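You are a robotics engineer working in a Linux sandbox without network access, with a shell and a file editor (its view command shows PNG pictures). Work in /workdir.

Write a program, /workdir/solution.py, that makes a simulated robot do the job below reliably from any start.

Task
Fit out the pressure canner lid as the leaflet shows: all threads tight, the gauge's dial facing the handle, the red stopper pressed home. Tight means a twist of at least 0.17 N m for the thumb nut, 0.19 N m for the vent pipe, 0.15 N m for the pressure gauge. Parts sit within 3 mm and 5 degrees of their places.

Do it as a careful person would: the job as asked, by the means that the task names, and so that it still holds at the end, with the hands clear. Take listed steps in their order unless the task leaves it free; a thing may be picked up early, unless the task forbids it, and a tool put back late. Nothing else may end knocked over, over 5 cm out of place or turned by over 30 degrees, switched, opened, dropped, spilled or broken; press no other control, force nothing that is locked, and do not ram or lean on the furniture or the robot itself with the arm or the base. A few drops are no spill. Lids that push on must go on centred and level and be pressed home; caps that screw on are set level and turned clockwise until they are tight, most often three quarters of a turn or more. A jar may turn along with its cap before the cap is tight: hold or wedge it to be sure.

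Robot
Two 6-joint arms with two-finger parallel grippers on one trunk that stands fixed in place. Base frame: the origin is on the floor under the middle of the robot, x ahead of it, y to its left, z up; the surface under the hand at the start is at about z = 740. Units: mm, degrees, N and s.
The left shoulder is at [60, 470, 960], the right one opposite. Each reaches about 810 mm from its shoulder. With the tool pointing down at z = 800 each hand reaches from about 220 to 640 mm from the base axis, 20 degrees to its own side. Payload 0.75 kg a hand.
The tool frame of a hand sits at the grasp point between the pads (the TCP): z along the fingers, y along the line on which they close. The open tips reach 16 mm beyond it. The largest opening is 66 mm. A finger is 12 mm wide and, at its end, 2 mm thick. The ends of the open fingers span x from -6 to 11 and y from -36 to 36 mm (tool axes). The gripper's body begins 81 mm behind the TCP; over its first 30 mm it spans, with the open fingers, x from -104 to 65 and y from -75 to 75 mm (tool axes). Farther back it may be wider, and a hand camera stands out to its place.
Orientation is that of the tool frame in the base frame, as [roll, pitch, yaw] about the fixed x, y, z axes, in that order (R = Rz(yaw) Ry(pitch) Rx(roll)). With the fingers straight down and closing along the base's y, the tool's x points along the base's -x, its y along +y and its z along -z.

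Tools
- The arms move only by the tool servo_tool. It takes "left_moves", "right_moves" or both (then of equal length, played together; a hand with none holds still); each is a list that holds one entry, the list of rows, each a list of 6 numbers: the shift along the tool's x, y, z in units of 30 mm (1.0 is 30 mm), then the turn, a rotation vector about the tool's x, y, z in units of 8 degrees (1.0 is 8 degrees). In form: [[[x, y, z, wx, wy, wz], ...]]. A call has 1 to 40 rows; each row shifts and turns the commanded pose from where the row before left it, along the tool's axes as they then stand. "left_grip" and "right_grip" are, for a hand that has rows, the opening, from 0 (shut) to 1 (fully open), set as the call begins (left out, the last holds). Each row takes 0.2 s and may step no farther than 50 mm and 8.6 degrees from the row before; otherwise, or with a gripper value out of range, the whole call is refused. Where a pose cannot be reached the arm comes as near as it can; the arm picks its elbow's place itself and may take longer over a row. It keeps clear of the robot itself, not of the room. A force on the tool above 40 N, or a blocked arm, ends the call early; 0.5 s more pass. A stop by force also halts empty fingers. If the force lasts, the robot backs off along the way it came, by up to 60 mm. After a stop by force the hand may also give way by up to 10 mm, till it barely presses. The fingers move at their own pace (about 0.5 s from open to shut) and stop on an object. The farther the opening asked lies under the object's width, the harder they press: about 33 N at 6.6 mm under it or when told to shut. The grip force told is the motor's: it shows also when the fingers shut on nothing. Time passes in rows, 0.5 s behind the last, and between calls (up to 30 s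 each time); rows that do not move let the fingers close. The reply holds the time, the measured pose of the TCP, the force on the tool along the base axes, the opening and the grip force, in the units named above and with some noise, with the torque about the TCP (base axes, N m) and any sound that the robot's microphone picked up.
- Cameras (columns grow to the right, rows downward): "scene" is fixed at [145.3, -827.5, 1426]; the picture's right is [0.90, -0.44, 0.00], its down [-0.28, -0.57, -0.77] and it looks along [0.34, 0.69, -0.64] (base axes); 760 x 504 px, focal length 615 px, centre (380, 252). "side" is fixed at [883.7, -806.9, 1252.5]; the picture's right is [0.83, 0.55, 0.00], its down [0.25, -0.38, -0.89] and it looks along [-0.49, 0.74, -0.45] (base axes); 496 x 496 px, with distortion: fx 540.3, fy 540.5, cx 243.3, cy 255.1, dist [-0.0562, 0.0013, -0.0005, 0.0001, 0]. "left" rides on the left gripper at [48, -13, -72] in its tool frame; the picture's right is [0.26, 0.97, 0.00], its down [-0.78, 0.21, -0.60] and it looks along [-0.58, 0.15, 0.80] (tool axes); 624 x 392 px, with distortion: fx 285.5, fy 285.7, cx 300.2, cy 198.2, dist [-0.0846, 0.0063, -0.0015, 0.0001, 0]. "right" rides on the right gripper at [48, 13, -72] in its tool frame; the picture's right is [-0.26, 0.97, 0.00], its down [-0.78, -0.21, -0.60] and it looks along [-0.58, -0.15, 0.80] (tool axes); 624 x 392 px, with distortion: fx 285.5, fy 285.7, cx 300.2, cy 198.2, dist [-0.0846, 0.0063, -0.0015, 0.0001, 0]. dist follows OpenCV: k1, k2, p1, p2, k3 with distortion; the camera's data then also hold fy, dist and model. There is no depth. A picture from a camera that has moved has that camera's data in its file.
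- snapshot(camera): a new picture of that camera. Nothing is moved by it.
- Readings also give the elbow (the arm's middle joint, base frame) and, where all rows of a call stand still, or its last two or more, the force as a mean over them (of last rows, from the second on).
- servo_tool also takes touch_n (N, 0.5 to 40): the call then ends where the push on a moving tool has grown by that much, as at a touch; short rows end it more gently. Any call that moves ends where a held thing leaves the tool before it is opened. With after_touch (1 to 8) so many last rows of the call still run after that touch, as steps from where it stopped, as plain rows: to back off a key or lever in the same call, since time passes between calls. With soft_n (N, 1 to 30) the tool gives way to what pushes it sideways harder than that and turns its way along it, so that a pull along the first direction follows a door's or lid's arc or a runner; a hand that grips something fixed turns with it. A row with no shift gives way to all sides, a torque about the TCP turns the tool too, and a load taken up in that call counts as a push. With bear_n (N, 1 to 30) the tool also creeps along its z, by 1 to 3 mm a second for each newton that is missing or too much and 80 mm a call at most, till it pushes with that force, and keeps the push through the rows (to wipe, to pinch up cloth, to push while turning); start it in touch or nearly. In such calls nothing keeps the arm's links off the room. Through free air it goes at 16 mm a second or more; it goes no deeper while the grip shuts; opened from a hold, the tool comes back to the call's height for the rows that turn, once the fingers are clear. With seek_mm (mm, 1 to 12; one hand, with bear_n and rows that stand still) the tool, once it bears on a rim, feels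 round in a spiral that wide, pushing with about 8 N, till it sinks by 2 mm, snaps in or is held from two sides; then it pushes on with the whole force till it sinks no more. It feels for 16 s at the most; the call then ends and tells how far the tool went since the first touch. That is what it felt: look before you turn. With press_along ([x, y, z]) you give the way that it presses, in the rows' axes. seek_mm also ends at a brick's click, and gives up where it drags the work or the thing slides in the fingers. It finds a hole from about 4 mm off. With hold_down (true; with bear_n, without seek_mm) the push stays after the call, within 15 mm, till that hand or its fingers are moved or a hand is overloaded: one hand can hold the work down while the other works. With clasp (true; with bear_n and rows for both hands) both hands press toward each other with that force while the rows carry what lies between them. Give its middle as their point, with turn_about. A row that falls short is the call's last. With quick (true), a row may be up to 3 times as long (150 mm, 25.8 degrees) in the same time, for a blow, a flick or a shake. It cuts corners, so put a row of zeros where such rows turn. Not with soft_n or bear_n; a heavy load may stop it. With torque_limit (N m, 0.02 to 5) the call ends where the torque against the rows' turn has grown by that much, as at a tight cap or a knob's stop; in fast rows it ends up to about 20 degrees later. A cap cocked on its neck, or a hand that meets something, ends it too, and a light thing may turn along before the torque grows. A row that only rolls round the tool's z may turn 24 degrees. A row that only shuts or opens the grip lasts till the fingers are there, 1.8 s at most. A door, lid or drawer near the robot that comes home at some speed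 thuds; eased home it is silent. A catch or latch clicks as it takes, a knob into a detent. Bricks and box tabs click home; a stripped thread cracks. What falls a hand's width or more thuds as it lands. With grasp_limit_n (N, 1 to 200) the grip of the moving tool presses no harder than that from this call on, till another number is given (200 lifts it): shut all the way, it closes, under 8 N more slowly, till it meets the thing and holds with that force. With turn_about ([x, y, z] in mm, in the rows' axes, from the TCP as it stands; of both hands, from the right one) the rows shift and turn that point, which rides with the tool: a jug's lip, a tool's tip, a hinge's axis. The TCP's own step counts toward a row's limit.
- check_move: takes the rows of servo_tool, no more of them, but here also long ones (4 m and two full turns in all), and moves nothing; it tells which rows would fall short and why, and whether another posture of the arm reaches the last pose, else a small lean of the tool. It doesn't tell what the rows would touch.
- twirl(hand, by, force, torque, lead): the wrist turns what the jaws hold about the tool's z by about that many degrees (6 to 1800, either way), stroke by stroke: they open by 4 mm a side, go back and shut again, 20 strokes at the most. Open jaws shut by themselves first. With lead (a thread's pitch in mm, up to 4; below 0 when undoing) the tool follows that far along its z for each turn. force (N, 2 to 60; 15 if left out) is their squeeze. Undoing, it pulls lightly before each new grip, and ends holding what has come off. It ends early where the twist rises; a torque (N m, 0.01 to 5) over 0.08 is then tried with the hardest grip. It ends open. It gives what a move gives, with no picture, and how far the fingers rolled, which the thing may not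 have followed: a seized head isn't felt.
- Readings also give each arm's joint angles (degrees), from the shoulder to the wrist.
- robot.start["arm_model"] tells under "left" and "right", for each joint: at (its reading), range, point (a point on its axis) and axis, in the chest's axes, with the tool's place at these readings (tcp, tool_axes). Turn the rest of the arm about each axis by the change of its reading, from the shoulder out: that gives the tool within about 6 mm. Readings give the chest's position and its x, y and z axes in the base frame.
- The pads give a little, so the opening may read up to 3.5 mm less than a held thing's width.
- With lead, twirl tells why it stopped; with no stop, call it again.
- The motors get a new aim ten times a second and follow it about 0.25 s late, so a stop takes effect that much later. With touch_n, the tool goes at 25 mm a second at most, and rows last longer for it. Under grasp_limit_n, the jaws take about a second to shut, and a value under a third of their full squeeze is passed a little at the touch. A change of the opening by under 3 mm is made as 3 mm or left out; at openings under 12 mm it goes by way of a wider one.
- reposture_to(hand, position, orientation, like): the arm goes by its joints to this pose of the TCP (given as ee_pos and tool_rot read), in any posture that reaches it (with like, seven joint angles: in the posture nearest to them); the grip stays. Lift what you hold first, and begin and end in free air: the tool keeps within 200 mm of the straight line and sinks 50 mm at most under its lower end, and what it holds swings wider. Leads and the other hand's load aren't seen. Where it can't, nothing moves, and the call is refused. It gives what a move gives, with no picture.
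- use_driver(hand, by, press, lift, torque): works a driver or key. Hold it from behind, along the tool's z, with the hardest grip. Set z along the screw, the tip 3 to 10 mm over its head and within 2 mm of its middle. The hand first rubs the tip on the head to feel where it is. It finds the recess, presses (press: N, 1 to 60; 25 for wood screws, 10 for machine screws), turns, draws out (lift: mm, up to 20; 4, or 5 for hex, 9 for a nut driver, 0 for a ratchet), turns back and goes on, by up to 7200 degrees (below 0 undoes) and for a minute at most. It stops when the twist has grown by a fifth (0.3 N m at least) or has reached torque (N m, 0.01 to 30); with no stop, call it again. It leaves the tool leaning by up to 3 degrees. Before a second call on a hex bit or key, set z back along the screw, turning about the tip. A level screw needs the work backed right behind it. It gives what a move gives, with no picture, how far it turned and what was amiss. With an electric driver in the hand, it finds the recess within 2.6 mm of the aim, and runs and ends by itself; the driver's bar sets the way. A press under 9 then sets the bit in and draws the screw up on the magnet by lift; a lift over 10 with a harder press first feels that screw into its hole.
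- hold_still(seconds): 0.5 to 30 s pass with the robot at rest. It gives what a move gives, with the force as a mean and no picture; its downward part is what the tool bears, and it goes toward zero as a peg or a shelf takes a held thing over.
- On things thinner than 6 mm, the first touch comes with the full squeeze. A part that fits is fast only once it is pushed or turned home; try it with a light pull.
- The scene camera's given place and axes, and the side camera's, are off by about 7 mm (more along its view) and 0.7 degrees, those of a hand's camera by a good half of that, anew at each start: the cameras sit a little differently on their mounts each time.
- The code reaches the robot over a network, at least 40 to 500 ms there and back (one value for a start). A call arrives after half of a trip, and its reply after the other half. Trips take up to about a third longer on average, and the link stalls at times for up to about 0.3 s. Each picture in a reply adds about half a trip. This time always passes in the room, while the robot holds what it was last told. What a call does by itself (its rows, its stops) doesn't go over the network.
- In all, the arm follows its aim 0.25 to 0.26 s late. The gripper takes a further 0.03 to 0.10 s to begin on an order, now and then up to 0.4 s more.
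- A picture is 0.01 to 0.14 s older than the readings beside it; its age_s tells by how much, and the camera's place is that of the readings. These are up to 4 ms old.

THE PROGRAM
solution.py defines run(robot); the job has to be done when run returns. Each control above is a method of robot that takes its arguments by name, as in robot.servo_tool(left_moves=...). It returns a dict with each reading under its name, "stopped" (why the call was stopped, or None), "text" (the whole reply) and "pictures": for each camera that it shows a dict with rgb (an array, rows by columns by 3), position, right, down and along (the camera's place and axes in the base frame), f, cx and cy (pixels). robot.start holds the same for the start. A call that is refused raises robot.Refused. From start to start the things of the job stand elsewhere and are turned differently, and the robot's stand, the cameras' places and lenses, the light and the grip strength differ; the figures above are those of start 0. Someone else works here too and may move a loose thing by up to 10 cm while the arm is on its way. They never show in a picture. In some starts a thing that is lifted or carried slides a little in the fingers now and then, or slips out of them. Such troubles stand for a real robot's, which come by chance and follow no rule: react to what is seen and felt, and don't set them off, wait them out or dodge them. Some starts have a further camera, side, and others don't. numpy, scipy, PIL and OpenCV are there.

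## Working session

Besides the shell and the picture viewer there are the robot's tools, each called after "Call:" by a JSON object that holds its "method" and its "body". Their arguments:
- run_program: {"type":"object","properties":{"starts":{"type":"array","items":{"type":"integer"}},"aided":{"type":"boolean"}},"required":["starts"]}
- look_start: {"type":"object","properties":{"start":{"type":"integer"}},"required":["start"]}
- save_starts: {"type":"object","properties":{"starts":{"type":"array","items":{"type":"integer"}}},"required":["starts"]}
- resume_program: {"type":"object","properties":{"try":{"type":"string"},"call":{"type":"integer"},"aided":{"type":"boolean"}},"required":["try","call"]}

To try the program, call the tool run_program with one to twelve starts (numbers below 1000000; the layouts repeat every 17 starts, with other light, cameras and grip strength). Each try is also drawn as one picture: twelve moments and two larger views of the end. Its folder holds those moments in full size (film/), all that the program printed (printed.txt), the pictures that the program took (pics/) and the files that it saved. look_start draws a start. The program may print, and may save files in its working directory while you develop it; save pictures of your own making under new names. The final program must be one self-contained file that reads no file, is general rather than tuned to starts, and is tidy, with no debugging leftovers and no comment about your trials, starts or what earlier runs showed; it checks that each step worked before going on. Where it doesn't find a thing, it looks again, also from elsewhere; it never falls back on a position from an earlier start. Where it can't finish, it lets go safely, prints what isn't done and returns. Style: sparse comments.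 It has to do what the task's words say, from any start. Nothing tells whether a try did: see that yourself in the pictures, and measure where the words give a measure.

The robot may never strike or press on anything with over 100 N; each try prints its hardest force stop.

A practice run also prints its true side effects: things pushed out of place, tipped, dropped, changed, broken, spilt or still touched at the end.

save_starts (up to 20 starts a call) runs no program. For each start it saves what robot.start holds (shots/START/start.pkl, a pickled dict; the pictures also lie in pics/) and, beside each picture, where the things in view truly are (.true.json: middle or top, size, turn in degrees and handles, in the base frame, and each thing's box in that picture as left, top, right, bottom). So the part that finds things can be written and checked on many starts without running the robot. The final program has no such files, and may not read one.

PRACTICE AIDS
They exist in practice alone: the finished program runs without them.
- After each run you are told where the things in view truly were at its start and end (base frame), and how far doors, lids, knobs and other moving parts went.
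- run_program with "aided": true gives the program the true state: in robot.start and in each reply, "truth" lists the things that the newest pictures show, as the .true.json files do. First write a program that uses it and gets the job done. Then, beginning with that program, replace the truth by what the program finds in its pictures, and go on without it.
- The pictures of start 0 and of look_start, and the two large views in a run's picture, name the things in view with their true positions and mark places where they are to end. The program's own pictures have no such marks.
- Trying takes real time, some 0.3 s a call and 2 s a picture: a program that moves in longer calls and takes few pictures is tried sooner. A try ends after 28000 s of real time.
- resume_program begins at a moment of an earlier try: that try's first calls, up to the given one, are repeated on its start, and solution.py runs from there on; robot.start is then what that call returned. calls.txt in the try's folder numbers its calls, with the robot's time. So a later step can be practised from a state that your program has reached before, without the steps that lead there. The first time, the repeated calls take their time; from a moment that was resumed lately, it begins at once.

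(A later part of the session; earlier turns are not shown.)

```bash
cd /workdir && cat src/j_handling.py; cat src/l_staging.py
```

```text
# ---------------------------------------------------------------- picking up and passing on

def pinched(kind, place, grasp):
    """A part's pose in the hand once the fingers have centred and squared it; `place` is that before."""
    closing = place[:3, :3] @ grasp.tool[:3, 1]
    if kind.round:
        closing = unit(EY - place[1, 2] * place[:3, 2])
    middle = apply(place, grasp.middle)
    return shifted(turned(place, np.degrees(cross(closing * np.sign(closing[1]), EY)), middle), -middle[1] * EY)


def respun(kind, place, like):
    """A part's pose, with the spin that a symmetric part leaves open set as in another pose."""
    turn = heading(place[:3, :3].T @ like[:3, 0])
    return place @ spun(turn if kind.round else 180.0 * (abs(turn) > 90))


def along_sight(place, view, point, height):
    """A pose, shifted along the line of sight until one of its points is at this height."""
    point = apply(place, point)
    return shifted(place, (point - view.eye) * (height - point[2]) / (point - view.eye)[2])


class Handling(Bench):
    """Gets a part into a hand that can bring it to its goal."""

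    def fetch(self, part, goals, threaded):
        kind = part.kind
        for _ in range(6):
            if not part.arm:
                self.pick(part, goals, threaded)
            arm, given, relief = part.arm, inverse(part.in_hand), self.relief()
            direct, lean = goal_costs(arm, goals @ given, part.hand, relief, threaded).min(), angle_between(given[:3, 2], -EZ)
            if threaded and (lean > 12 or norm(apply(given, 11 * EZ)[:2]) > 7):
                direct = np.inf
            note('direct', arm.hand, direct, lean)
            if direct < SET_DOWN + 1:
                return
            delivery, crossing = delivery_costs(self.arms, kind, goals, threaded, relief), self.crossing(kind, relief)
            stood, taker = min(((SET_DOWN + delivery[a].min() + (0 if a is arm else crossing), a) for a in (arm, self.other(arm))),
                               key=lambda way: way[0])
            stood = stood if kind is NUT and lean < 52 else np.inf
            costs, poses = passing_costs(kind, given, part.hand)
            costs += passed_on(kind, delivery, 2, crossing)[self.other(arm)]
            worthwhile = [k for k in np.argsort(costs)[:8] if costs[k] < min(direct, stood)]
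            if not any(self.hand_over(part, grasps(kind)[k], poses[k]) for k in worthwhile):
                if direct <= min(stood, 30):
                    return
                self.put_down(part, taker)
        raise Trouble('the %s cannot be brought into a fitting grasp' % kind.name)

    def pick(self, part, goals, threaded):
        kind, views = part.kind, self.locate(part)
        relief = self.relief(part)
        options = {arm: pick_options(arm, part, relief) for arm in self.arms}
        onward = passed_on(kind, delivery_costs(self.arms, kind, goals, threaded, relief), 3, self.crossing(kind, relief))
        costs = np.array([options[arm][0] + onward[arm] for arm in self.arms])
        which, k = np.unravel_index(costs.argmin(), costs.shape)
        arm, cost = self.arms[which], costs.min()
        if not np.isfinite(cost):
            raise Trouble('no grasp gets the %s to its place' % kind.name)
        grasp, grip = grasps(kind)[k], inverse(part.place) @ options[arm][1][k]
        note('pick', kind.name, arm.hand, cost, grasp.middle, 'lean', angle_between((part.place @ grip)[:3, 2], -EZ), angle_between(grip[:3, 2], -EZ))
        self.travel(arm, part.place @ grip @ back(30), grasp.hand.opening + 6)
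        view = self.look(arm)
        place, score = search(kind.shape, [part.place], [view], 4, 0, 1)
        place = along_sight(place, view, kind.middle, part.middle[2])
        if score < 0.6 * kind.sure:
            raise Trouble('the %s is no longer where it was' % kind.name)
        place = fit(kind.shape, shifted(part.place, apply(place - part.place, kind.middle)), [view], (2, 2, 0.1, 0.3, 0.3, 2), REACHES[2:])[0]
        note('last look', score, apply(place - part.place, kind.middle), turn_between(place, part.place))
        part.place = respun(kind, place, part.place) if kind.round else place
        keep(view, kind.shape, part.place)
        self.take(arm, part, grasp, part.place @ grip)
        self.check_hold(part, fresh=True)
        self.lift(arm)
        self.check_hold(part)

    def go_round(self, arm, hand, tool, name):
        arm.move(tool @ back(12), 8, hand.opening)
        arm.settle(tool @ back(12), 12 * EZ, 1.5, 3, 2)
        arm.move(tool, 4, free=False)
        arm.settle(tool, 12 * EZ, 1.3, 1.5, 2)
        if norm(apply(arm.tool - tool, 12 * EZ)) > 6:
            raise Trouble('the fingers do not get round the %s' % name)

    def close_on(self, arm, hand, tool, name):
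        """Goes round a thing with open fingers, and shuts them. Returns the tool's pose before that."""
        self.go_round(arm, hand, tool, name)
        before = arm.tool
        arm.grip(0)
        note('shut', apply(inverse(tool) @ before, 12 * EZ) - 12 * EZ, arm.opening, hand.width)
        if not -5 < arm.opening - hand.width < 3:
            arm.grip(hand.opening)
            arm.move(tool @ back(35), 8)
            raise Trouble('the fingers did not close on the %s' % name)
        return before

    def take(self, arm, part, grasp, tool):
        tool = self.close_on(arm, grasp.hand, tool, part.kind.name)
        part.arm, part.hand, part.in_hand = arm, grasp.hand, pinched(part.kind, inverse(tool) @ part.place, grasp)
        part.down = -tool[2, :3]

    def release(self, part, distance=40):
        arm = part.arm
        arm.grip(part.hand.opening)
        part.arm, part.place = None, arm.tool @ part.in_hand
        arm.move(arm.tool @ back(distance), 8, free=False)

    def hand_over(self, part, grasp, taken):
        """Passes a part to the other hand, which sees for itself where the part is."""
        giver, taker, kind = part.arm, self.other(part.arm), part.kind
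        place = meeting(part, taker, taken, (part.hand, grasp.hand), self.scene.lid, self.relief())
        if place is None:
            return False
        note('hand over', kind.name, giver.hand, place[:3, 3], grasp.middle, angle_between(taken[:3, 2], -EZ), angle_between(taken[:3, 2], inverse(part.in_hand)[:3, 2]))
        self.travel(giver, place @ inverse(part.in_hand))
        self.check_hold(part)
        shape = kind.shape + moved(fingers(giver.opening), inverse(part.in_hand))
        self.travel(taker, part.place @ taken @ back(90), grasp.hand.opening + 6, together=True)
        # A first view with the wrist turned aside gives the depth.
        asides = part.place @ taken @ back(90) @ spun(np.array([90.0, -90, 60, -60, 30, -30, 0]))
        free = np.isfinite(taker.model.strain(asides)) & (part.hand.gap_to(grasp.hand, inverse(giver.tool) @ asides) > 20)
        free &= (self.relief().room(asides, grasp.hand.points) > 12) & (np.abs(taker.chain.solve(asides)[:, 5] - taker.q[5]) < 120)
        taker.move(asides[free.argmax() if free.any() else -1], 20, rest=1)
        views = [self.look(taker)]
        taker.move(part.place @ taken @ back(90), 20)
        taker.anchor()
        for distance, reach in ((55, 13), (28, 3)):
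            taker.move(part.place @ taken @ back(distance), 12, rest=1)
            views.append(self.look(taker))
            place, score = search(shape, [part.place], views, reach, reach, 1.5)
            note('sees', score, apply(place - part.place, kind.middle), turn_between(place, part.place), free)
            keep(views[-1], shape, place)
            if score < 0.4:
                raise Trouble('the %s is not seen in the other hand' % kind.name)
            part.place = respun(kind, place, part.place)
        opening = part.hand.opening
        self.take(taker, part, grasp, part.place @ taken)
        giver.grip(opening)
        giver.move(giver.tool @ back(80), 10)
        self.check_hold(part, fresh=True)
        self.park(giver)
        return True

    def flat_spots(self, kind, relief):
        heights, size = relief.tight[::CELL, ::CELL], np.ptp(kind.points, axis=0).max() / 2
        high, low = (pick(heights, footprint=disc((size + more) / CELL))
                     for pick, more in ((ndimage.maximum_filter, 22), (ndimage.minimum_filter, 8)))
        flat = ndimage.binary_erosion(self.scene.table, iterations=15) & (high - low < 1.5) & (high < TABLE_Z + 45)
        return level(heights)[::3, ::3][flat[::3, ::3]]

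    def crossing(self, kind, relief):
        """The cost of the best spot for a nut that both hands reach from above."""
        spots = self.flat_spots(kind, relief) if kind is NUT else np.zeros((0, 3))
        return sum(overhead_costs(arm, spots[np.abs(spots[:, 1]) < 150] + 20 * EZ) for arm in self.arms).min(initial=np.inf)

    def put_down(self, part, taker):
        """Lays a held part, upright if that can be, on a flat spot where the taker can get it from above."""
        arm, kind, scene, relief = part.arm, part.kind, self.scene, self.relief()
        spots = self.flat_spots(kind, relief)
        given, places = inverse(part.in_hand), []
        for rest in kind.rests:
            attitudes = pose(rotation=rot(rest * EY)) @ spun(np.arange(0.0, 360, 15 if kind.round else 180))
            attitude = attitudes[(attitudes @ given)[:, 2, 2].argmin()] @ pose(-kind.middle)
            places.append(spun(np.arange(0.0, 360, 30)) @ shifted(attitude, -apply(attitude, kind.points)[:, 2].min() * EZ))
        places = pose(spots)[:, None] @ np.vstack(places)
        apart = np.linalg.norm(spots - scene.lid[:3, 3], axis=1)
        cost = overhead_costs(taker, spots + 20 * EZ).clip(max=20) + apart / 200 + (2 if taker is not arm else 12) * (apart < LID_RADIUS)
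        cost = cost[:, None] + reach_costs(arm, places @ given) + 4 * (places[..., 2, 2] < 0.9)
        places = places.reshape(-1, 4, 4)[np.argsort(cost, None)[:200]]
        cost = np.sort(cost, None)[:200] + relief.cost(shifted(places, 3 * EZ) @ given, part.hand.points)
        if not np.isfinite(cost.min(initial=np.inf)):
            raise Trouble('there is no room to put the %s down' % kind.name)
        place = places[cost.argmin()]
        note('put down', kind.name, cost.min(), place[:3, 3], tilt(place))
        self.travel(arm, shifted(place, 25 * EZ) @ given)
        self.check_hold(part)
        arm.move(shifted(place, 6 * EZ) @ inverse(part.in_hand), 6)
        arm.move(shifted(place, -2 * EZ) @ inverse(part.in_hand), 2.5, free=False)
        self.release(part)


# ---------------------------------------------------------------- sliding the lid within reach

LID_TWIST = 2.0  # N m, at most
STRADDLE, CONTACT = 48.0, 62.0  # the open fingers' angle to the handle: clear of it, and touching it on either side


class OutOfReach(Trouble):
    """No hand can get at the handle."""


def lid_move(start, goal):
    """The shift and the turn from one pose of the lid to another; each may be many."""
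    facing = [np.degrees(np.arctan2(t[..., 1, 0], t[..., 0, 0])) for t in (start, goal)]
    return (goal - start)[..., :3, 3] * [1, 1, 0], wrap(facing[1] - facing[0])


def move_costs(start, goal, distance=12, angle=8):
    shift, turn = lid_move(start, goal)
    shift, turn = np.linalg.norm(shift, axis=-1), np.abs(turn)
    return (shift > distance) * (3.5 + shift / 100) + (turn > angle) * (4.5 + turn / 120)


class Staging(Fitting):
    """Drags the lid by its handle where a site is out of an arm's reach."""

    def turning_costs(self, lids):
        """The cost of getting a hand straight over the handle, for each pose of the lid."""
        return np.min([overhead_costs(arm, lids[:, :3, 3] + 70 * EZ) for arm in self.arms], 0)

    def stations(self, home):
        """The lid's pose, then those that it can be slid to without touching anything or tipping off the table."""
        scene = self.scene
        heights = raised(scene.ground, scene.loose_shape())[::CELL, ::CELL]
        under = np.linalg.norm(GRID - scene.lid[:2, 3], axis=2) < LID_RADIUS
        room = CELL * ndimage.distance_transform_edt(under | (heights < heights.min() + 3))
        inland = CELL * ndimage.distance_transform_edt(np.maximum.accumulate(scene.table, 0))
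        lids = [scene.lid]
        for spot in [scene.lid[:3, 3]] + [home[:3, 3] + shift for shift in itertools.product(range(0, -121, -30), range(-40, 41, 20), [0])]:
            cells = tuple(np.rint((np.linspace(scene.lid[:2, 3], spot[:2], 12) - CORNER) / CELL).astype(int).T)
            if room[cells].min() > min(LID_RADIUS + 10, room[cells][0] - 2) and inland[cells][-1] > min(100, inland[cells][0] - 1):
                lids.append(pose(spot, scene.lid[:3, :3]))
                if self.turning_costs(lids[-1][None])[0] < 4:
                    lids += [pose(spot, home[:3, :3]) @ spun(turn) for turn in np.arange(0.0, 360, 30)]
        return np.array(lids)

    def site_costs(self, site, part, lids):
        """What it costs to fit a part, for each pose of the lid."""
        kind, relief = site.kind, self.relief(part)
        fetch = passed_on(kind, {arm: pick_options(arm, part, relief)[0] for arm in self.arms}, 3, self.crossing(kind, relief))
        goals = (lids @ site.at(site.slid))[:, None] @ kind.spins[::2 if kind.round else 1]
        costs = [np.full(len(lids), 60.0)]
        for arm, cost in fetch.items():
            ways = {}
            for k in np.argsort(cost)[:np.isfinite(cost).sum()]:
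                grasp = grasps(kind)[k]
                if grasp.screws or grasp.lean < 58 and not site.twist:
                    ways.setdefault((grasp.lean, grasp.side), (goals @ grasp.tool, cost[k]))
            costs += [cost + (reach_costs(arm, tools) + (site.twist > 0) * stroke_costs(arm, tools)).min(1)
                      for tools, cost in ways.values()]
        return np.min(costs, 0)

    def stage(self, work, home):
        """Moves the lid if that pays for the work that is left: pairs of site and part."""
        lids = self.stations(home)
        moves, ahead = move_costs(lids[:, None], lids), move_costs(lids, home, 30, 18)
        moves[0, 1:] = np.where(moves[0, 1:] > 0, moves[0, 1:], np.inf)
        for site, part in reversed([pair for pair in work if pair[1].place is not None]):
            here = ahead + self.site_costs(site, part, lids)
            ahead, best = (moves + here).min(1), (moves[0] + here).argmin()
        note('stage', len(lids), here[0], here[best], (lids[best] - home)[:2, 3], heading((inverse(home) @ lids[best])[:3, 0]))
        if best:
            with contextlib.suppress(OutOfReach):
                self.move_lid(lids[best], 12, 8)

    def move_lid(self, goal, distance, angle):
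        """Slides and turns the lid; it is turned at that end of its way which is easier to reach."""
        self.find_lid()
        for _ in range(5):
            shift, turn = lid_move(self.scene.lid, goal)
            here, there = self.turning_costs(np.array([self.scene.lid, goal]))
            if abs(turn) > angle and (norm(shift) <= distance or here <= there):
                self.spin_lid(turn)
            elif norm(shift) > distance:
                self.slide_lid(shift)
            else:
                return
            self.find_lid()

    def handle_way(self, choices):
        """Of some choices (arm, hand, tool poses along a way, cost): the best, and how many of its poses can be reached."""
        relief = self.relief(next(part for part in self.scene.parts if part.kind is HANDLE))
        bare, ranked = Relief(self.scene.ground), []
        for arm, hand, tools, extra in choices:
            costs = pose_costs(arm, tools, hand, bare)
            count = int(np.argmax(np.r_[costs, np.inf] > 7))
            if count > 3 and not self.held(arm):
                cost = extra + costs[:count].mean() + relief.cost(tools[0], hand.points) + 3 * (count < len(tools)) - 4 * count / len(tools)
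                ranked.append((cost, arm, hand, inverse(self.scene.lid) @ tools[0], (count - 1) / (len(tools) - 1)))
        cost, arm, hand, grip, share = min(ranked, key=lambda choice: choice[0], default=[np.inf] * 5)
        if not np.isfinite(cost):
            raise OutOfReach('the lid cannot be moved')
        note('drag', arm.hand, cost, share, angle_between(grip[:3, 2], -EZ))
        self.travel(arm, self.scene.lid @ grip @ back(35), min(hand.opening + 6, FULL_OPENING))
        self.confirm_lid([self.look(arm)], grip[:3, 3])
        self.lid_in_doubt = True
        return arm, hand, grip, share

    def slide_lid(self, shift):
        """Draws the lid along by its handle, with a pull that grows until it follows."""
        scene, way = self.scene, shifted(self.scene.lid, np.outer(np.linspace(0, 1, 13), shift))
        grips = [(grasp, pose(LID_TOP * EZ) @ spin @ grasp.tool) for grasp in grasps(HANDLE) for spin in HANDLE.spins
                 if not any(grasp.middle[:2]) and grasp.lean <= 45]
        arm, hand, grip, share = self.handle_way([(arm, g.hand, way @ grip, g.cost) for arm in self.arms for g, grip in grips])
        self.close_on(arm, hand, scene.lid @ grip, 'handle')
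        grip, start, goal, pull = inverse(scene.lid) @ arm.tool, scene.lid, way[0, :3, 3] + share * shift, 5.0
        for _ in range(30):
            left = (goal - scene.lid[:3, 3]) * [1, 1, 0]
            if norm(left) < 4:
                break
            step, before = unit(left) * min(norm(left), 14), scene.lid
            path = arm.line(pose(before[:3, 3] + step, start[:3, :3]) @ grip, 7)
            arm.follow(path, free=False, extra=arm.bend(path[-1], pull * unit(left)))
            scene.place_lid(upright(arm.tool @ inverse(grip)))
            scene.lid[2, 3] = start[2, 3]
            pull = np.clip(pull + 0.13 * unit(left) @ (step - (scene.lid - before)[:3, 3]), 0, 18)
            note('  slid', scene.lid[:3, 3] - goal, lid_move(start, scene.lid)[1], pull, arm.opening, arm.force)
        scene.place_lid(scene.lid)
        self.let_go(arm, hand)

    def spin_lid(self, turn):
        """Turns the lid with the open fingers set across its handle like a key."""
        scene, way, hand = self.scene, np.sign(turn), Hand(FULL_OPENING)
        angles = way * np.linspace(STRADDLE, CONTACT + abs(turn), 4 + int(abs(turn) / 10))
        grips = [spun(angles + side) @ pose((LID_TOP + 34) * EZ, pointing_down(0)) @ pose(-2.3 * EX) for side in (0, 180)]
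        arm, hand, grip, share = self.handle_way([(arm, hand, scene.lid @ grip, 0) for arm in self.arms for grip in grips])
        start, centre, tools = scene.lid, scene.lid[:3, 3], [scene.lid @ grip]
        self.go_round(arm, hand, start @ grip, 'handle')
        goal, angle, twist = share * (CONTACT - STRADDLE + abs(turn)), 0.0, 0.0
        for _ in range(20):
            if angle > goal - 2:
                break
            target = min(angle + 20, goal)
            tools = [turned(start @ grip, way * a * EZ, centre) for a in np.linspace(angle, target, 9)[1:]]
            path = [arm.model.motor_angles(tool) for tool in tools]
            arm.follow(path, free=False, extra=arm.bend(path[-1], 0 * EZ, way * twist), rest=1)
            angle += wrap(way * lid_move(start @ grip, arm.tool)[1] - angle)
            twist = np.clip(twist + 0.12 * (target - angle), 0, LID_TWIST)
            note('  spun', angle, target, twist, (arm.tool - tools[-1])[:3, 3], arm.torque[2], arm.opening, arm.force, arm.aim - arm.q)
        scene.place_lid(shifted(start, lid_move(tools[-1], arm.tool)[0]) @ spun(way * (angle - CONTACT + STRADDLE)))
        arm.move(turned(arm.tool, way * (STRADDLE - CONTACT) * EZ, arm.tool[:3, 3]), 8, free=False)
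        arm.move(arm.tool @ back(45), 8, free=False)
```

```bash
cd /workdir && cat src/k_fitting.py; cat src/m_job.py
```

```text
# ---------------------------------------------------------------- fitting parts to the lid

class Site:
    """Where a part goes. The heights are those of its foot: as it meets the lid, as far as it slides, and when it is home.
    A thread has the twist that it needs, and the turns that it takes from where the part is set on."""

    def __init__(self, name, kind, at, entry, slid, home, twist=0.0, turns=0):
        self.name, self.kind, self.twist, self.length = name, kind, twist, 360.0 * turns
        self.entry, self.slid, self.home = entry, slid, home
        self.spot = np.array([at[0], at[1], 0.0])

    def at(self, height, angle=0.0):
        return pose(self.spot + height * EZ) @ spun(angle)


SITES = [Site('handle', HANDLE, (0, 0), STUDS[0][2], LID_TOP, LID_TOP),
         Site('first thumb nut', NUT, STUDS[0], STUDS[0][2], 75.5, 69.5, 0.17, 6),
         Site('second thumb nut', NUT, STUDS[1], STUDS[1][2], 75.5, 69.5, 0.17, 6),
         Site('washer of the vent', WASHER, VENT_PORT, VENT_PORT[2], 45.0, 42.6),
         Site('washer of the gauge', WASHER, GAUGE_PORT, GAUGE_PORT[2], 45.0, 42.6),
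         Site('vent pipe', PIPE, VENT_PORT, VENT_PORT[2], 52.4, 46.4, 0.19, 4),
         Site('gauge', GAUGE, GAUGE_PORT, GAUGE_PORT[2], 52.4, 46.4, 0.15, 4),
         Site('stopper', STOPPER, SAFETY_PORT, SAFETY_PORT[2], 42.3, 38.3),
         Site('regulator', REGULATOR, VENT_PORT, 90.0, 65.0, 64.5),
         Site('first weight ring', RING, VENT_PORT, 110.5, 71.0, 69.4),
         Site('second weight ring', RING, VENT_PORT, 110.5, 81.0, 79.4)]
STROKE = 150.0
TWIST_MARGIN, HARDEST_TWIST = 0.14, 0.45  # the reading includes the wrist's friction
GAUGE_LEAD = -2.5


def screwing_grasp(kind):
    """A nut is taken high up, clear of the post under it."""
    return max((g for g in grasps(kind) if g.screws), key=lambda g: g.cost if kind is NUT else -g.cost)


class Fitting(Handling):
    """Puts a held part on its site."""

    def __init__(self, robot):
        super().__init__(robot)
        self.lead = GAUGE_LEAD  # the angle at which the gauge is set on, so that it comes tight facing the handle
        self.pressed = []

    def goals(self, site):
        return self.scene.lid @ site.at(site.slid, self.lead * (site.kind is GAUGE)) @ site.kind.spins

    def foot(self, part):
        """The pose of a held part on the lid."""
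        return inverse(self.scene.lid) @ part.arm.tool @ part.in_hand

    def insert(self, part, site):
        """Slides a part on as far as it goes by itself."""
        arm, scene, goals = part.arm, self.scene, self.goals(site)
        above = shifted(goals, (site.entry - site.slid + 25) * EZ) @ inverse(part.in_hand)
        cost = pose_costs(arm, goals @ inverse(part.in_hand), part.hand, self.relief()) + arm.model.strain(above).clip(max=20)
        if site.twist:
            cost += np.abs(arm.chain.solve(above)[:, 5] - 0.75 * STROKE * arm.side) / 100
        goal, inside = inverse(scene.lid) @ goals[cost.argmin()], max(site.slid, site.entry - 7)

        def tool(height, aside=0 * EZ):
            return shifted(scene.lid @ goal @ inverse(part.in_hand), aside + (height - site.slid) * EZ)

        arm.snaps = self.other(arm).snaps = 0
        self.travel(arm, tool(site.entry + 28))
        for attempt in range(7):
            if attempt % 3 == 0:
                arm.move(tool(site.entry + 22), 8, rest=1)
                view = self.check_hold(part)
                self.confirm_lid([view], site.spot + site.entry * EZ)
                keep(view, scene.lid_shape(), scene.lid)
            aside = 0.9 * np.sqrt(part.tries % 7) * bearing(heading(arm.tool[:3, 0]) + 137.5 * (part.tries - 1))
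            part.tries += 1
            arm.move(tool(site.entry + 5, aside), 5)
            arm.settle(tool(site.entry + 3.5, aside), part.in_hand[:3, 3], 0.6, 2.0)
            trace = [self.foot(part)[:3, 3] - site.at(site.entry)[:3, 3]]
            for height in np.linspace(site.entry + 1, inside - 3, 4):
                arm.move(tool(height, aside), 2, free=False)
                trace.append(self.foot(part)[:3, 3] - site.at(site.entry)[:3, 3])
            note('insert', site.name, attempt, *trace, arm.force)
            # Where every try ends at the same height, that height is more likely misjudged.
            if self.foot(part)[2, 3] < (site.entry + inside) / 2 + 0.3 * attempt:
                break
            arm.move(shifted(arm.tool, 7 * EZ), 3, free=False)
        else:
            raise Trouble('the %s does not go on' % site.name)
        for height in np.arange(site.slid - 2.5, inside - 4, 8)[::-1]:
            arm.move(tool(height), 3, free=False)
            note('  down', height, self.foot(part)[:3, 3] - site.spot, arm.force)
            if self.foot(part)[2, 3] > height + 8:
                break
        for _ in range(2 * bool(site.twist)):
            arm.push(tool(site.slid), 4)
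            note('  push', self.foot(part)[:3, 3] - site.at(site.slid)[:3, 3], arm.force)
        self.confirm_lid([self.check_hold(part)], site.spot + site.slid * EZ)
        note('  on', self.foot(part)[:3, 3] - site.at(site.slid)[:3, 3], tilt(self.foot(part)), heading(self.foot(part)[:3, 0]))
        if norm(self.foot(part)[:2, 3] - site.spot[:2]) > 5:
            raise Trouble('the %s is beside its place' % site.name)
        part.on_lid, part.to_go = site.at(site.slid, heading(self.foot(part)[:3, 0])), site.length
        part.arm, part.place = None, scene.lid @ part.on_lid
        return arm

    def let_go(self, arm, hand, distance=45):
        arm.relax()
        arm.grip(hand.opening)
        if distance:
            arm.move(arm.tool @ back(distance), 8, free=False)

    def sight_part(self, part, site, views):
        """The pose of a part that has been put on the lid, seen together with the lid; None where the views show no such thing."""
        scene, kind, point = self.scene, part.kind, apply(part.on_lid, part.kind.middle)
        if kind is GAUGE:
            place, score = search(kind.shape, part.place @ spun(np.arange(-90.0, 90, 10)), views, 6, 6, 3)
            if score > 0.6 * kind.sure:
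                self.wind(part, site, right_way_round(kind, place, views, 0.3))
        self.confirm_lid(views, point, part)
        place, score = search(kind.shape, [part.place], views, 2, 6, 3)
        for view in views:
            keep(view, kind.shape, place)
        seen = inverse(scene.lid) @ place
        note('EXAMINE', site.name, score, seen[:3, 3] - site.at(site.home)[:3, 3], tilt(seen), heading(seen[:3, 0]))
        return seen if score > 0.6 * kind.sure and seen[2, 3] > site.home - 3 else None

    def examine(self, part, site):
        """Looks how a part sits on its site, and returns its pose there. One that is amiss counts as loose again."""
        scene, views = self.scene, []
        highest = site.slid if site.twist or part.kind is STOPPER else site.home
        for _ in range(3):
            views = self.close_looks(part.middle, views[-2:])
            seen = self.sight_part(part, site, views)
            if seen is not None and norm(seen[:2, 3] - site.spot[:2]) < 2.5 and seen[2, 3] < highest + 2.2 and tilt(seen) < 4.5:
                if part.kind is GAUGE:
                    self.wind(part, site, scene.lid @ seen)
                part.on_lid = site.at(seen[2, 3], heading(seen[:3, 0]))
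                scene.place_lid(scene.lid)
                return part.on_lid
        point, part.on_lid, part.place = part.middle, None, None if seen is None else scene.lid @ seen
        if seen is None:
            self.look_near(part, point, views)
        raise Trouble('the %s is not in its place' % site.name)

    def wind(self, part, site, place):
        """Notes that a part on its thread has turned to a new pose."""
        angle = heading((inverse(self.scene.lid) @ place)[:3, 0])
        part.to_go += wrap(angle - heading(part.on_lid[:3, 0]))
        part.on_lid = site.at(site.home + np.clip(part.to_go / site.length, 0, 1) * (site.slid - site.home), angle)
        part.place = self.scene.lid @ part.on_lid

    def turn(self, arm, part, site, angle, rest=0):
        arm.circle(angle, (arm.tool @ part.in_hand)[:3, 3], rest)
        self.wind(part, site, arm.tool @ part.in_hand)

    def stroke(self, arm, part, site):
        """Turns clockwise as far as the wrist goes, gently near the end. Tells whether the thread came tight.
        A gauge that is tight just short of facing the handle is turned a little harder."""
        twist, trace, tight = 0.0, [], False
        while not tight and STROKE + arm.side * arm.aim[5] > 1:
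            step = 2 if twist > 0.15 or abs(part.to_go) < 6 else np.clip(max(part.to_go - 15, -part.to_go / 4), 6, 45)
            self.turn(arm, part, site, min(step, STROKE + arm.side * arm.aim[5]), rest=6 if twist > 0.15 else 3 * (step < 10))
            twist, short = arm.torque[2], part.kind is GAUGE and 1 < heading(part.on_lid[:3, 0]) < 30
            tight = step < 10 and twist > (HARDEST_TWIST if short else site.twist + TWIST_MARGIN)
            trace.append('%.0f:%.2f' % (part.to_go, twist) + sounds(arm.reply))
        note('stroke', (arm.tool @ part.in_hand)[2, 3] - part.place[2, 3], arm.opening, *trace)
        return tight

    def turner(self, site):
        tools = self.scene.lid @ site.at(site.slid, np.arange(0.0, 360, 30)) @ screwing_grasp(site.kind).tool
        return min(self.arms, key=lambda arm: reach_costs(arm, tools).min())

    def regrip(self, arm, part, site, way):
        """Takes a part that is on its thread from straight above, with the wrist wound back for a stroke that way."""
        scene, kind, grasp = self.scene, part.kind, screwing_grasp(part.kind)
        grips = spun(np.arange(0.0, 360, 5 if kind.round else 180)) @ grasp.tool @ pose((PAD - 0.5) * EX)
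        rolls = way * arm.side * arm.chain.solve(part.place @ grips)[:, 5]
        grip = grips[np.where(rolls < STROKE + 5, rolls, -999).argmax()]
        above = part.place @ grip @ back(12 if kind.round else 48)
        if norm((arm.tool - above)[:3, 3]) < 20 and angle_between(arm.tool[:3, 2], -EZ) < 14:
            above = arm.model.motor_angles(above)
            arm.follow([np.r_[above[:5], arm.q[5]]], grasp.hand.opening + 6, free=False)
            arm.roll(arm.side * (arm.aim[5] - above[5]))
            arm.anchor()
        else:
            self.travel(arm, above @ back(20), grasp.hand.opening + 6)
        view = self.look(arm)
        self.confirm_lid([view], part.on_lid[:3, 3])
        place, share, _ = fit(kind.shape, part.place, [view], (0.3, 0.3, 2, 0.3, 0.3, 0.01 if kind.round else 8))
        note('regrip', share, (inverse(part.place) @ place)[:3, 3], heading((inverse(part.place) @ place)[:3, 0]))
        keep(view, kind.shape, place)
        if share < 0.3:
            raise Trouble('the %s is not seen on its thread' % site.name)
        self.wind(part, site, place)
        tool = self.close_on(arm, grasp.hand, part.place @ grip, site.name)
        part.hand, part.in_hand = grasp.hand, pinched(kind, inverse(tool) @ part.place, grasp)

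    def screw(self, arm, part, site):
        """Turns a part until it is tight. The arm is the one that has just set it on, if any."""
        holding, arm = bool(arm), arm or self.turner(site)
        while part.to_go > -900:
            if not holding:
                self.regrip(arm, part, site, 1)
            tight, holding = self.stroke(arm, part, site), False
            self.let_go(arm, part.hand, 45 * (tight or not part.kind.round))
            if tight:
                return
        self.unscrew(part, site)
        raise Trouble('the %s does not come tight' % site.name)

    def unscrew(self, part, site):
        """Takes a part off its thread and keeps hold of it. It is never let go near the thread's end."""
        arm, part.to_go = self.turner(site), max(part.to_go, 5.0)
        while not part.arm:
            self.regrip(arm, part, site, -1)
            room, left = STROKE - arm.side * arm.aim[5], site.length - part.to_go
            last = room > left + 45 or left < 60
            for _ in range(6):
                self.turn(arm, part, site, -min(room, left + 90 if last else left - 45) / 6)
                if arm.torque[2] < -2 * HARDEST_TWIST:
                    raise Trouble('the %s does not turn back' % site.name)
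            if last:
                part.arm, part.on_lid = arm, None
            else:
                self.let_go(arm, part.hand, 45 * (not part.kind.round))

    def press(self, part, site):
        """Pushes a part down with the lowest edge of the shut fingertips, until it snaps in."""
        scene, relief = self.scene, self.relief(part)
        top, hand = site.spot + (part.on_lid[2, 3] + part.kind.height) * EZ, Hand(0)
        ways = list(itertools.product(range(0, 360, 15), (0, -12, 12, -24, 24)))
        tips = np.array([pose(top, pointing_down(facing, lean)) @ pose([-2.3 - 4.5 * np.sign(lean), 0, -15.7]) for facing, lean in ways])
        costs = np.array([pose_costs(arm, scene.lid @ tips, hand, relief) for arm in self.arms])
        if not np.isfinite(costs.min()):
            raise Trouble('no hand can press the %s' % site.name)
        for tip in self.pressed:
            costs += 3 * (tips[:, :3, 0] @ tip[:3, 0]).clip(0)
        which, k = np.unravel_index(costs.argmin(), costs.shape)
        arm, tip = self.arms[which], tips[k]
        self.pressed.append(tip)
        note('press way', arm.hand, ways[k])
        self.travel(arm, shifted(scene.lid @ tip, 30 * EZ), 0.0)
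        self.confirm_lid([self.look(arm)], top)
        tool = scene.lid @ tip
        arm.move(shifted(tool, 5 * EZ), 6)
        arm.settle(shifted(tool, 4 * EZ), 15 * EZ, 0.7, 2)
        arm.move(shifted(tool, -1 * EZ), 2, free=False)
        for force in (5, 10, 15, 19, 22, 25, 28, 30, 32, 34):
            arm.push(tool, force)
            note('press', force, apply(arm.tool - tool, 15.7 * EZ), arm.force)
            if arm.snaps or norm(arm.force) > 36:
                break
        arm.send([arm.aim + share * (arm.resting() - arm.aim) for share in (0.3, 0.6, 1)])
        arm.move(shifted(arm.tool, 40 * EZ), 8, free=False)


# ---------------------------------------------------------------- the job

class Job(Staging):
    """Works through the leaflet's steps."""

    def __init__(self, robot):
        super().__init__(robot)
        self.home, self.begun, self.done = None, None, []
        self.upset, self.redone, self.misses, self.faults = False, 0, [], []

    def work(self):
        going = self.persist(self.survey, 4)
        while going and len(self.done) < len(SITES):
            going = self.persist(self.step, 10)
        for action in (self.empty_hands, self.return_lid, self.park_both):
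            self.persist(action, 3)
        for fault in self.faults + ['the %s is not fitted' % site.name for site in SITES if site not in self.done]:
            print('Not done:', fault)

    def persist(self, action, times):
        """Tries something again after trouble. Tells whether it got done."""
        for _ in range(times):
            try:
                if self.upset:
                    self.recover()
                action()
                return True
            except Exception as trouble:
                note('TROUBLE', trouble if isinstance(trouble, Trouble) else traceback.format_exc())
                print('Setback:', trouble)
                self.upset, self.poor_views = True, self.poor_views + self.last_looks
        return False

    def survey(self):
        for arm in self.arms:
            arm.anchor()
        views = self.look_round()
        self.calibrate(views)
        self.scene.read(views)
        self.home = self.scene.lid
        stash(self, 'read')

    def work_left(self):
        """The open sites in their order, each with a part. Of two like steps, the easier comes first."""
        sites = [site for site in SITES if site not in self.done]
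        parts = [part for part in self.scene.parts if part.on_lid is None]
        pairs = [(site, part) for site in sites[:1 + (sites[0].kind in (NUT, WASHER))] for part in parts
                 if part.kind is site.kind is sites[0].kind]
        if self.begun and (self.begun[1].arm or self.scene.over_lid(self.begun[1].place)):
            pairs = [self.begun]

        def cost(pair):
            return np.inf if pair[1].place is None else self.site_costs(*pair, self.scene.lid[None])[0]

        work = [min(pairs, key=cost) if len(pairs) > 1 else pairs[0]]
        for site in sites:
            if site is not work[0][0]:
                work.append((site, next(p for p in parts if p.kind is site.kind and p not in dict(work).values())))
        return work

    def step(self):
        """Does the next step, or what is left of it."""
        work, arm = self.work_left(), None
        site, part = self.begun = work[0]
        note('STEP', site.name)
        if part.on_lid is None:
            if part.place is None:
                self.locate(part)
            if self.done and not part.arm:
                self.stage(work, self.home)
            self.fetch(part, self.goals(site), site.twist > 0)
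            stash(self, 'held ' + site.name)
            arm = self.insert(part, site)
        if arm and not site.twist:
            self.let_go(arm, part.hand)
        if not (arm and site.twist):
            self.examine(part, site)
        if site.twist:
            self.screw(arm, part, site)
            self.check_thread(part, site)
        if site.kind is STOPPER:
            self.seat(part, site)
        self.done.append(site)
        self.begun, self.poor_views = None, []
        stash(self, 'done ' + site.name)

    def seat(self, part, site):
        """Presses the stopper, from other sides if need be, until it is heard to snap in."""
        while not any(arm.snaps for arm in self.arms):
            if len(self.pressed) > 4:
                self.faults.append('the stopper was not heard to snap home')
                return
            self.press(part, site)
            self.examine(part, site)

    def check_thread(self, part, site):
        """A thread that came tight after its full count is home. Others get a look, as does the gauge's dial."""
        if part.kind is not GAUGE and abs(part.to_go) < 40:
            return
        seen = self.examine(part, site)
        high, askew = seen[2, 3] > site.home + 2.4, part.kind is GAUGE and abs(heading(seen[:3, 0])) > 4
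        note('thread', part.to_go, high, askew)
        fault = 'the %s %s' % (site.name, 'is tight before it is home' if high else 'does not face the handle')
        if (high or askew) and self.redone < 3:
            self.redone += 1
            if not high:
                self.adapt_lead(heading(seen[:3, 0]))
            self.unscrew(part, site)
            raise Trouble(fault)
        self.faults += [fault] * bool(high or askew)

    def adapt_lead(self, miss):
        """A small miss, or one that repeats itself, is allowed for when the gauge is set on again."""
        if abs(miss) < 15 or any(abs(wrap(miss - earlier)) < 10 for earlier in self.misses):
            self.lead = wrap(self.lead - miss * (0.6 if abs(miss) < 15 else 1))
        self.misses.append(miss)

    def recover(self):
        """Frees both hands after trouble, keeps hold of a loose part, and looks for one that has slipped out."""
        lost = []
        for arm in sorted(self.arms, key=lambda a: bool(self.held(a))):
            part = self.held(arm)
            arm.send([arm.aim])
            if part and abs(arm.opening - part.hand.width) > 6:
                lost.append((part, arm.tool[:3, 3]))
                part.arm = part.place = part = None
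            if not arm.parked:
                alone = self.other(arm).parked
                arm.relax()
                with contextlib.suppress(Trouble):
                    if not part:
                        arm.grip(arm.opening + 16)
                        arm.move(arm.tool @ back(30 if alone else 60), 8, free=False)
                    if alone:
                        self.lift(arm)
            if not arm.aim_known:
                arm.anchor()
        self.upset = False
        if self.lid_in_doubt:
            self.find_lid()
        for part, point in lost:
            self.look_near(part, point)

    def empty_hands(self):
        for part in self.scene.parts:
            if part.arm:
                self.put_down(part, part.arm)

    def return_lid(self):
        if self.done and move_costs(self.scene.lid, self.home, 30, 18):
            self.move_lid(self.home, 20, 12)

    def park_both(self):
        for arm in sorted(self.arms, key=lambda a: -a.tool[2, 3]):
            self.park(arm)
```

```bash
cd /workdir && cat dev/lib.py dev/ed.py dev/n.sh dev/f.sh dev/t22.py dev/t41.py; ls runs | tail -20; ls dev
```

```text
import glob,sys,pickle,time,os
sys.path.insert(0,'/workdir/dev')
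from mont import mont
exec(compile(''.join(open(f).read() for f in sorted(glob.glob('/workdir/src/*.py'))),'/tmp/all.py','exec'))
open('/tmp/all.py','w').write(''.join(open(f).read() for f in sorted(glob.glob('/workdir/src/*.py'))))
def note(*a): pass
def keep(*a): pass
np.set_printoptions(precision=2,suppress=True,linewidth=220)
def rpy(a): return Rotation.from_euler('xyz',a,degrees=True).as_matrix()
def load(run,models=None,only=None):
    """views (in order) and the log"""
    if not run.startswith('runs/'): run=sorted(glob.glob('/workdir/runs/%s*'%run))[0]
    L=pickle.load(open(run+'/log.pkl','rb'))
    pngs=[f for f in sorted(glob.glob(run+'/pics/*.png'),key=lambda f:int(os.path.basename(f).split('_')[0])) if not os.path.basename(f).startswith('000')]
    models=models or {h:ArmModel(h) for h in HANDS}
    V=[];last=L['start'];k=0
    for n,(name,kw,d) in enumerate(L['log']):
        if 'left_ee_pos' in d: last=d
        for c,p in d['pictures'].items():
            f=pngs[k];k+=1; assert c in f
            if c in HANDS and (only is None or only(n+1)):
                p=dict(p,rgb=cv2.imread(f)[...,::-1].copy()); v=View(p,models[c],last[c+'_grip_width']); v.call=n+1; v.file=f; v.truth=d.get('truth'); V.append(v)
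    return V,L,models
def load5():
    V,L,mod=load('005'); c=pickle.load(open('/workdir/dev/cal_7.pkl','rb'))
    for h in HANDS: mod[h].values=c[h].copy()
    for v in V: v.update()
    return V,L,mod
def tri(obs):
    rays=np.array([v.rays([p])[0] for v,p in obs]);eyes=np.array([v.eye for v,p in obs])
    A=np.eye(3)-rays[:,:,None]*rays[:,None]; x=np.linalg.solve(A.sum(0),np.einsum('nij,nj->i',A,eyes))
    return x,np.array([norm(v.project(x)-p) for v,p in obs])
def crop(v,p,half,size=300,lines=(),up=True):
    """magnified crop about the 3D point p, half = half width in mm"""
    c=v.project(p); d=(np.asarray(p)-v.eye)@v.camera[:3,2]; h=half*285/max(d,1); s=size/(2*h)
    M=np.array([[s,0,size/2-s*c[0]],[0,s,size/2-s*c[1]]])
    if up: M=np.array([[-1,0,size-1],[0,-1,size-1]])@np.vstack([M,[0,0,1]])
    im=cv2.warpAffine(v.rgb[...,::-1],M,(size,size),flags=cv2.INTER_CUBIC)
    for pts,col in lines:
        if len(pts)==0: continue
        u=(v.project(pts) if np.shape(pts)[-1]==3 else np.asarray(pts))@M[:,:2].T+M[:,2]
        for x in u.reshape(-1,2):
            if np.abs(x).max()<5000: cv2.circle(im,tuple(np.round(x*8).astype(int).tolist()),6,col,-1,cv2.LINE_AA,3)
    return im
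def label(im,t): cv2.putText(im,str(t),(3,14),0,0.5,(0,0,255),1,cv2.LINE_AA); return im
def measure(build,p,T,views,reaches=(5,4,3,2,2,1.5,1.5),spread=(5,5,5,5,5,.01),out=None,half=30,centre=(0,0,0),pw=0.3,size=300):
    from scipy.spatial import cKDTree
    p=np.array(p,float); T0=T.copy()
    def edges(p,T):
        sh=build(p)
        for v in views:
            P,t,o,own=outline(sh,apply(inverse(T),v.eye)); P=apply(T,P); u=v.project(P)
            yield v,u,unit((v.project(P+0.1*t@T[:3,:3].T)-u)[:,::-1]*[1,-1])
    mv=lambda T,x: pose(T[:3,3]+x[:3],rot(x[3:6])@T[:3,:3])
    for reach in reaches:
        obs=[];idx=[]
        for v,u,n in edges(p,T):
            ok=v.shows(u); u=u[ok];n=n[ok]
            if len(u)<3: obs.append(np.zeros((0,2))); continue
            st=np.arange(-reach,reach+.01,0.1); S=edge_strength(v,u,n,st); b=(S*np.exp(-(st/reach/2)**2)).argmax(1); g=(S.max(1)>5)&(b>0)&(b<len(st)-1)
            obs.append((u+st[b][:,None]*n)[g])
        def res(x):
            o=[]
            for (v,u,n),ob in zip(edges(p+x[6:],mv(T,x)),obs):
                j=cKDTree(u).query(ob)[1]; o.append(((ob-u[j])*n[j]).sum(1))
            return np.concatenate(o)
        x=np.zeros(6+len(p)); r=res(x); J=np.array([(res(x+0.02*e)-r)/0.02 for e in np.eye(len(x))]).T
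        w=1/(1+(r/(reach/2))**2)**2*(np.abs(J).max(1)<8)
        Pr=np.diag(np.r_[1/np.square(spread),np.full(len(p),pw)])
        dr=np.r_[T[:3,3]-T0[:3,3],rotvec(T[:3,:3]@T0[:3,:3].T),np.zeros(len(p))]
        x=-np.linalg.solve(J.T@(w[:,None]*J)+Pr,J.T@(w*r)+Pr@dr); p=p+x[6:]; T=mv(T,x)
    print('med %.2f'%np.median(np.abs(r)),'p',p,'at',T[:3,3],'z',T[:3,2],'x',T[:3,0])
    return p,T,[crop(v,apply(T,centre),half,size,[(u,(255,0,255))]) for v,u,n in edges(p,T)]
import json
def layout(s):
    T={}
    for f in glob.glob(f'/workdir/shots/{s}/pics/*.true.json'):
        for t in json.load(open(f))['things']: T[(t['name'],tuple(t['centre']))]=t
    return [T[k] for k in sorted(T)]
def plot(series,w=900,h=240,title='',dots=True):
    im=np.full((h,w,3),255,np.uint8); X=np.concatenate([s[0] for s in series]);Y=np.concatenate([s[1] for s in series])
    x0,x1,y0,y1=X.min(),X.max(),Y.min(),Y.max(); px=lambda x,y:np.c_[30+(x-x0)/(x1-x0+1e-9)*(w-40),h-10-(y-y0)/(y1-y0+1e-9)*(h-20)].round().astype(np.int32)
    st=10**np.floor(np.log10((y1-y0)/2+1e-9)); st*=5 if (y1-y0)/st>12 else 1
    for g in np.arange(np.ceil(y0/st),y1/st)*st:
        p=px(np.array([x0,x1]),np.array([g,g])); cv2.line(im,tuple(p[0].tolist()),tuple(p[1].tolist()),(225,225,225)); cv2.putText(im,'%g'%round(g,4),(0,int(p[0][1])),0,.33,(0,0,0))
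    for (x,y),c in zip(series,[(200,0,0),(0,0,220),(0,150,0),(0,150,200),(150,0,150),(0,0,0)]*9):
        p=px(np.array(x),np.array(y)); cv2.polylines(im,[p],False,c,1,cv2.LINE_AA)
        if dots:
            for q in p: cv2.circle(im,tuple(q.tolist()),2,c,-1)
    cv2.putText(im,title,(40,12),0,.45,(0,0,0)); return im
def survey(s):
    V,L,mod=load(glob.glob('/workdir/runs/01[45]_start%d'%s)[0][9:]); V=[v for k,v in enumerate(V) if k%14 not in(0,4)]
    c=pickle.load(open('/workdir/dev/data/cal%d.pkl'%s,'rb'))
    for h in HANDS: mod[h].values=c['cal'][h].copy(); mod[h].camera_offset=c['off'][h]
    for v in V: v.update(); mask_fingers(v,5)
    for h in HANDS: mod[h].grey=middle_grey([v for v in V if v.model.hand==h])
    return V,L,mod,c['P']
KIND={'bridge handle':'handle','pressure gauge':'gauge','pressure regulator':'regulator','safety stopper':'stopper','sealing washer':'washer','thumb nut':'nut','vent pipe':'pipe','weight ring':'ring'}
K=dict(handle=HANDLE,gauge=GAUGE,regulator=REGULATOR,stopper=STOPPER,washer=WASHER,nut=NUT,pipe=PIPE,ring=RING); SHAPES={k:v.shape for k,v in K.items()}
HEIGHT={k:max(s.corners[:,2].max() for s in sh) for k,sh in SHAPES.items()}
def restore(run,only=None):
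    """views of a run with its calibration, and its stashed states as (call, tag, scene, state)"""
    V,L,mod=load(run.replace('_','_start'),None,only); S=[n for n in L['notes'] if n[1]=='state']; g=[n for n in L['notes'] if n[1]=='ground'][0]
    for h,a in zip(HANDS,S[0][3]['arms']): mod[h].values=a['values'].copy(); mod[h].camera_offset=a['off']; mod[h].grey=a['grey']
    for v in V: v.update(); mask_fingers(v,5)
    out=[]
    for n,_,tag,st in S:
        sc=Scene(); sc.lid=st['lid']; sc.ground=g[2].astype(np.float32); sc.table=g[3]; sc.floor=g[4].astype(np.float32) if len(g)>4 else np.where(sc.ground>sc.ground.min()+25,sc.ground.min(),sc.ground)
        for p,(pl,ol,arm,ih,w) in zip(sc.parts,st['parts']): p.place,p.on_lid,p.arm,p.in_hand=pl,ol,arm,ih
        out.append((n,tag,sc,st))
    return V,L,mod,out
import re
def sub(f,a,b):
    f='/workdir/src/'+[x for x in __import__('os').listdir('/workdir/src') if x.startswith(f)][0]
    s=open(f).read(); assert s.count(a)==1,(f,s.count(a),a); open(f,'w').write(s.replace(a,b))
def between(f,a,b,new):
    """replaces from a up to (not including) b; b None = to the end"""
    f='/workdir/src/'+[x for x in __import__('os').listdir('/workdir/src') if x.startswith(f)][0]
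    s=open(f).read(); assert s.count(a)==1,(f,s.count(a),a); i=s.index(a); j=len(s) if b is None else s.index(b,i+1); open(f,'w').write(s[:i]+new+s[j:])
#!/bin/bash
# n.sh run_start pattern [width]
f=/workdir/runs/${1/_/_start}/notes.txt
grep -E "${2:-.}" $f | grep -vE ' travel | == state' | sed -E 's/ [0-9]+s / /; s/(stroke [0-9.]+ [0-9.]+ [^ ]+ ).*(( [^ ]+){5})$/\1..\2/' | cut -c1-${3:-200}
f () 
{ 
    awk -v a=$2 -v b=$3 '{n=substr($1,2)+0; if(n>=a&&n<=b)print}' runs/023_start$1/notes.txt | grep -vE ' travel | == state' | sed -E 's/ [0-9]+s / /; s/(stroke [-0-9.]+ [0-9.]+ [^ ]+ ).*(( [^ ]+){7})$/\1..\2/; s/; the commanded pose is now the measured one//' | cut -c1-${4:-170}
}
exec(open('/workdir/dev/lib.py').read())
cv2.setNumThreads(1)
_sp=search_part
def search_part(kind,*a):
    r=_sp(kind,*a); LOG.append((kind,*r)); return r
for s in map(int,sys.argv[1:]):
    V,L,mod,P=survey(s); parts,F=pickle.load(open('dev/data/parts%d.pkl'%s,'rb')); lay=layout(s); t0=time.time(); LOG=[]
    S=Scene(); S.read(V); o='%d t%.0f n%d'%(s,time.time()-t0,len(LOG))
    for p in S.parts:
        if p.place is None: o+=' %s-MISSING'%p.kind.name; continue
        t=min((t for t in lay if K.get(KIND.get(t['name'])) is p.kind),key=lambda t:norm(apply(F,t['centre'])-p.middle)); d=norm(apply(F,t['centre'])-p.middle); dt=abs(tilt(p.place)-t['tilt'])
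        o+=' %s%.0f'%(KIND[t['name']][:2],100*p.score)+('(d%.0f,t%.0f/%d)'%(d,tilt(p.place),t['tilt']) if d>3.5 or dt>6 else '')
    bad=[(sc,k.name) for k,T,sc in LOG if not any(K.get(KIND.get(t['name'])) is k and norm(apply(F,t['centre'])-apply(T,k.middle))<8 for t in lay)]
    print(o,'| false',' '.join('%s%.0f'%(n[-4:],100*sc) for sc,n in sorted(bad)[::-1][:3]))
    pickle.dump((S.lid,S.ground,S.table,[p.place for p in S.parts]),open('dev/data/scene%d.pkl'%s,'wb'))
    h=S.heights()[::-3,::-3]; im=cv2.applyColorMap((np.sqrt((h-735).clip(0,250)/250)*255).astype(np.uint8),cv2.COLORMAP_TURBO); im[~S.table[::-1,::-1]]//=2; cv2.imwrite('v/o%02d.png'%s,label(im,s))
import pickle,numpy as np,sys
np.set_printoptions(precision=2,suppress=True,linewidth=200)
run,h,a,b=sys.argv[1],sys.argv[2],int(sys.argv[3]),int(sys.argv[4])
L=pickle.load(open('runs/%s/log.pkl'%run.replace('_','_start'),'rb'))
pat=sys.argv[5] if len(sys.argv)>5 else 'canner lid'
for n in range(a,b+1):
    name,k,d=L['log'][n-1]
    T=d.get('truth'); T=T['things'] if isinstance(T,dict) else T or []
    if 'left_ee_pos' in d:
        print(n,len(k.get(h+'_moves',[[]])[0]),np.array(d[h+'_ee_pos']),d[h+'_tool_rot'][2],d[h+'_grip_width'],np.array(d[h+'_ft_force']),d[h+'_ft_torque'][2],[(*t['centre'],t['yaw'],t['tilt']) for t in T if t['name'].endswith(pat)],d.get('heard') or '')
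018_start1
018_start13
018_start15
018_start7
019_start13
020_start13
021_start1
021_start13
021_start15
021_start7
022_start1
022_start13
022_start15
022_start7
023_start0
023_start1
023_start11
023_start3
023_start5
023_start7
aims.py
base0.py
cal7.py
cal_7.pkl
cal_all.py
calls.py
cam.py
data
e10.py
e11.py
e12.py
e13.py
e14.py
e15.py
e5.py
e6.py
e7.py
e8.py
e9.py
ed.py
f.sh
fit1.py
kin.py
lib.py
mk.sh
mont.py
n.sh
par.sh
rec.py
sfm.py
show.py
src_022
src_023
t1.py
t10.py
t11.py
t12.py
t13.py
t14.py
t15.py
t16.py
t17.py
t18.py
t19.py
t2.py
t20.py
t21.py
t22.py
t23.py
t24.py
t25.py
t26.py
t27.py
t28.py
t29.py
t3.py
t30.py
t31.py
t32.py
t33.py
t34.py
t35.py
t36.py
t37.py
t38.py
t39.py
t4.py
t40.py
t41.py
t42.py
t43.py
t44.py
t45.py
t5.py
t6.py
t7.py
t8.py
t9.py
truth.py
txt.py
x.py
```

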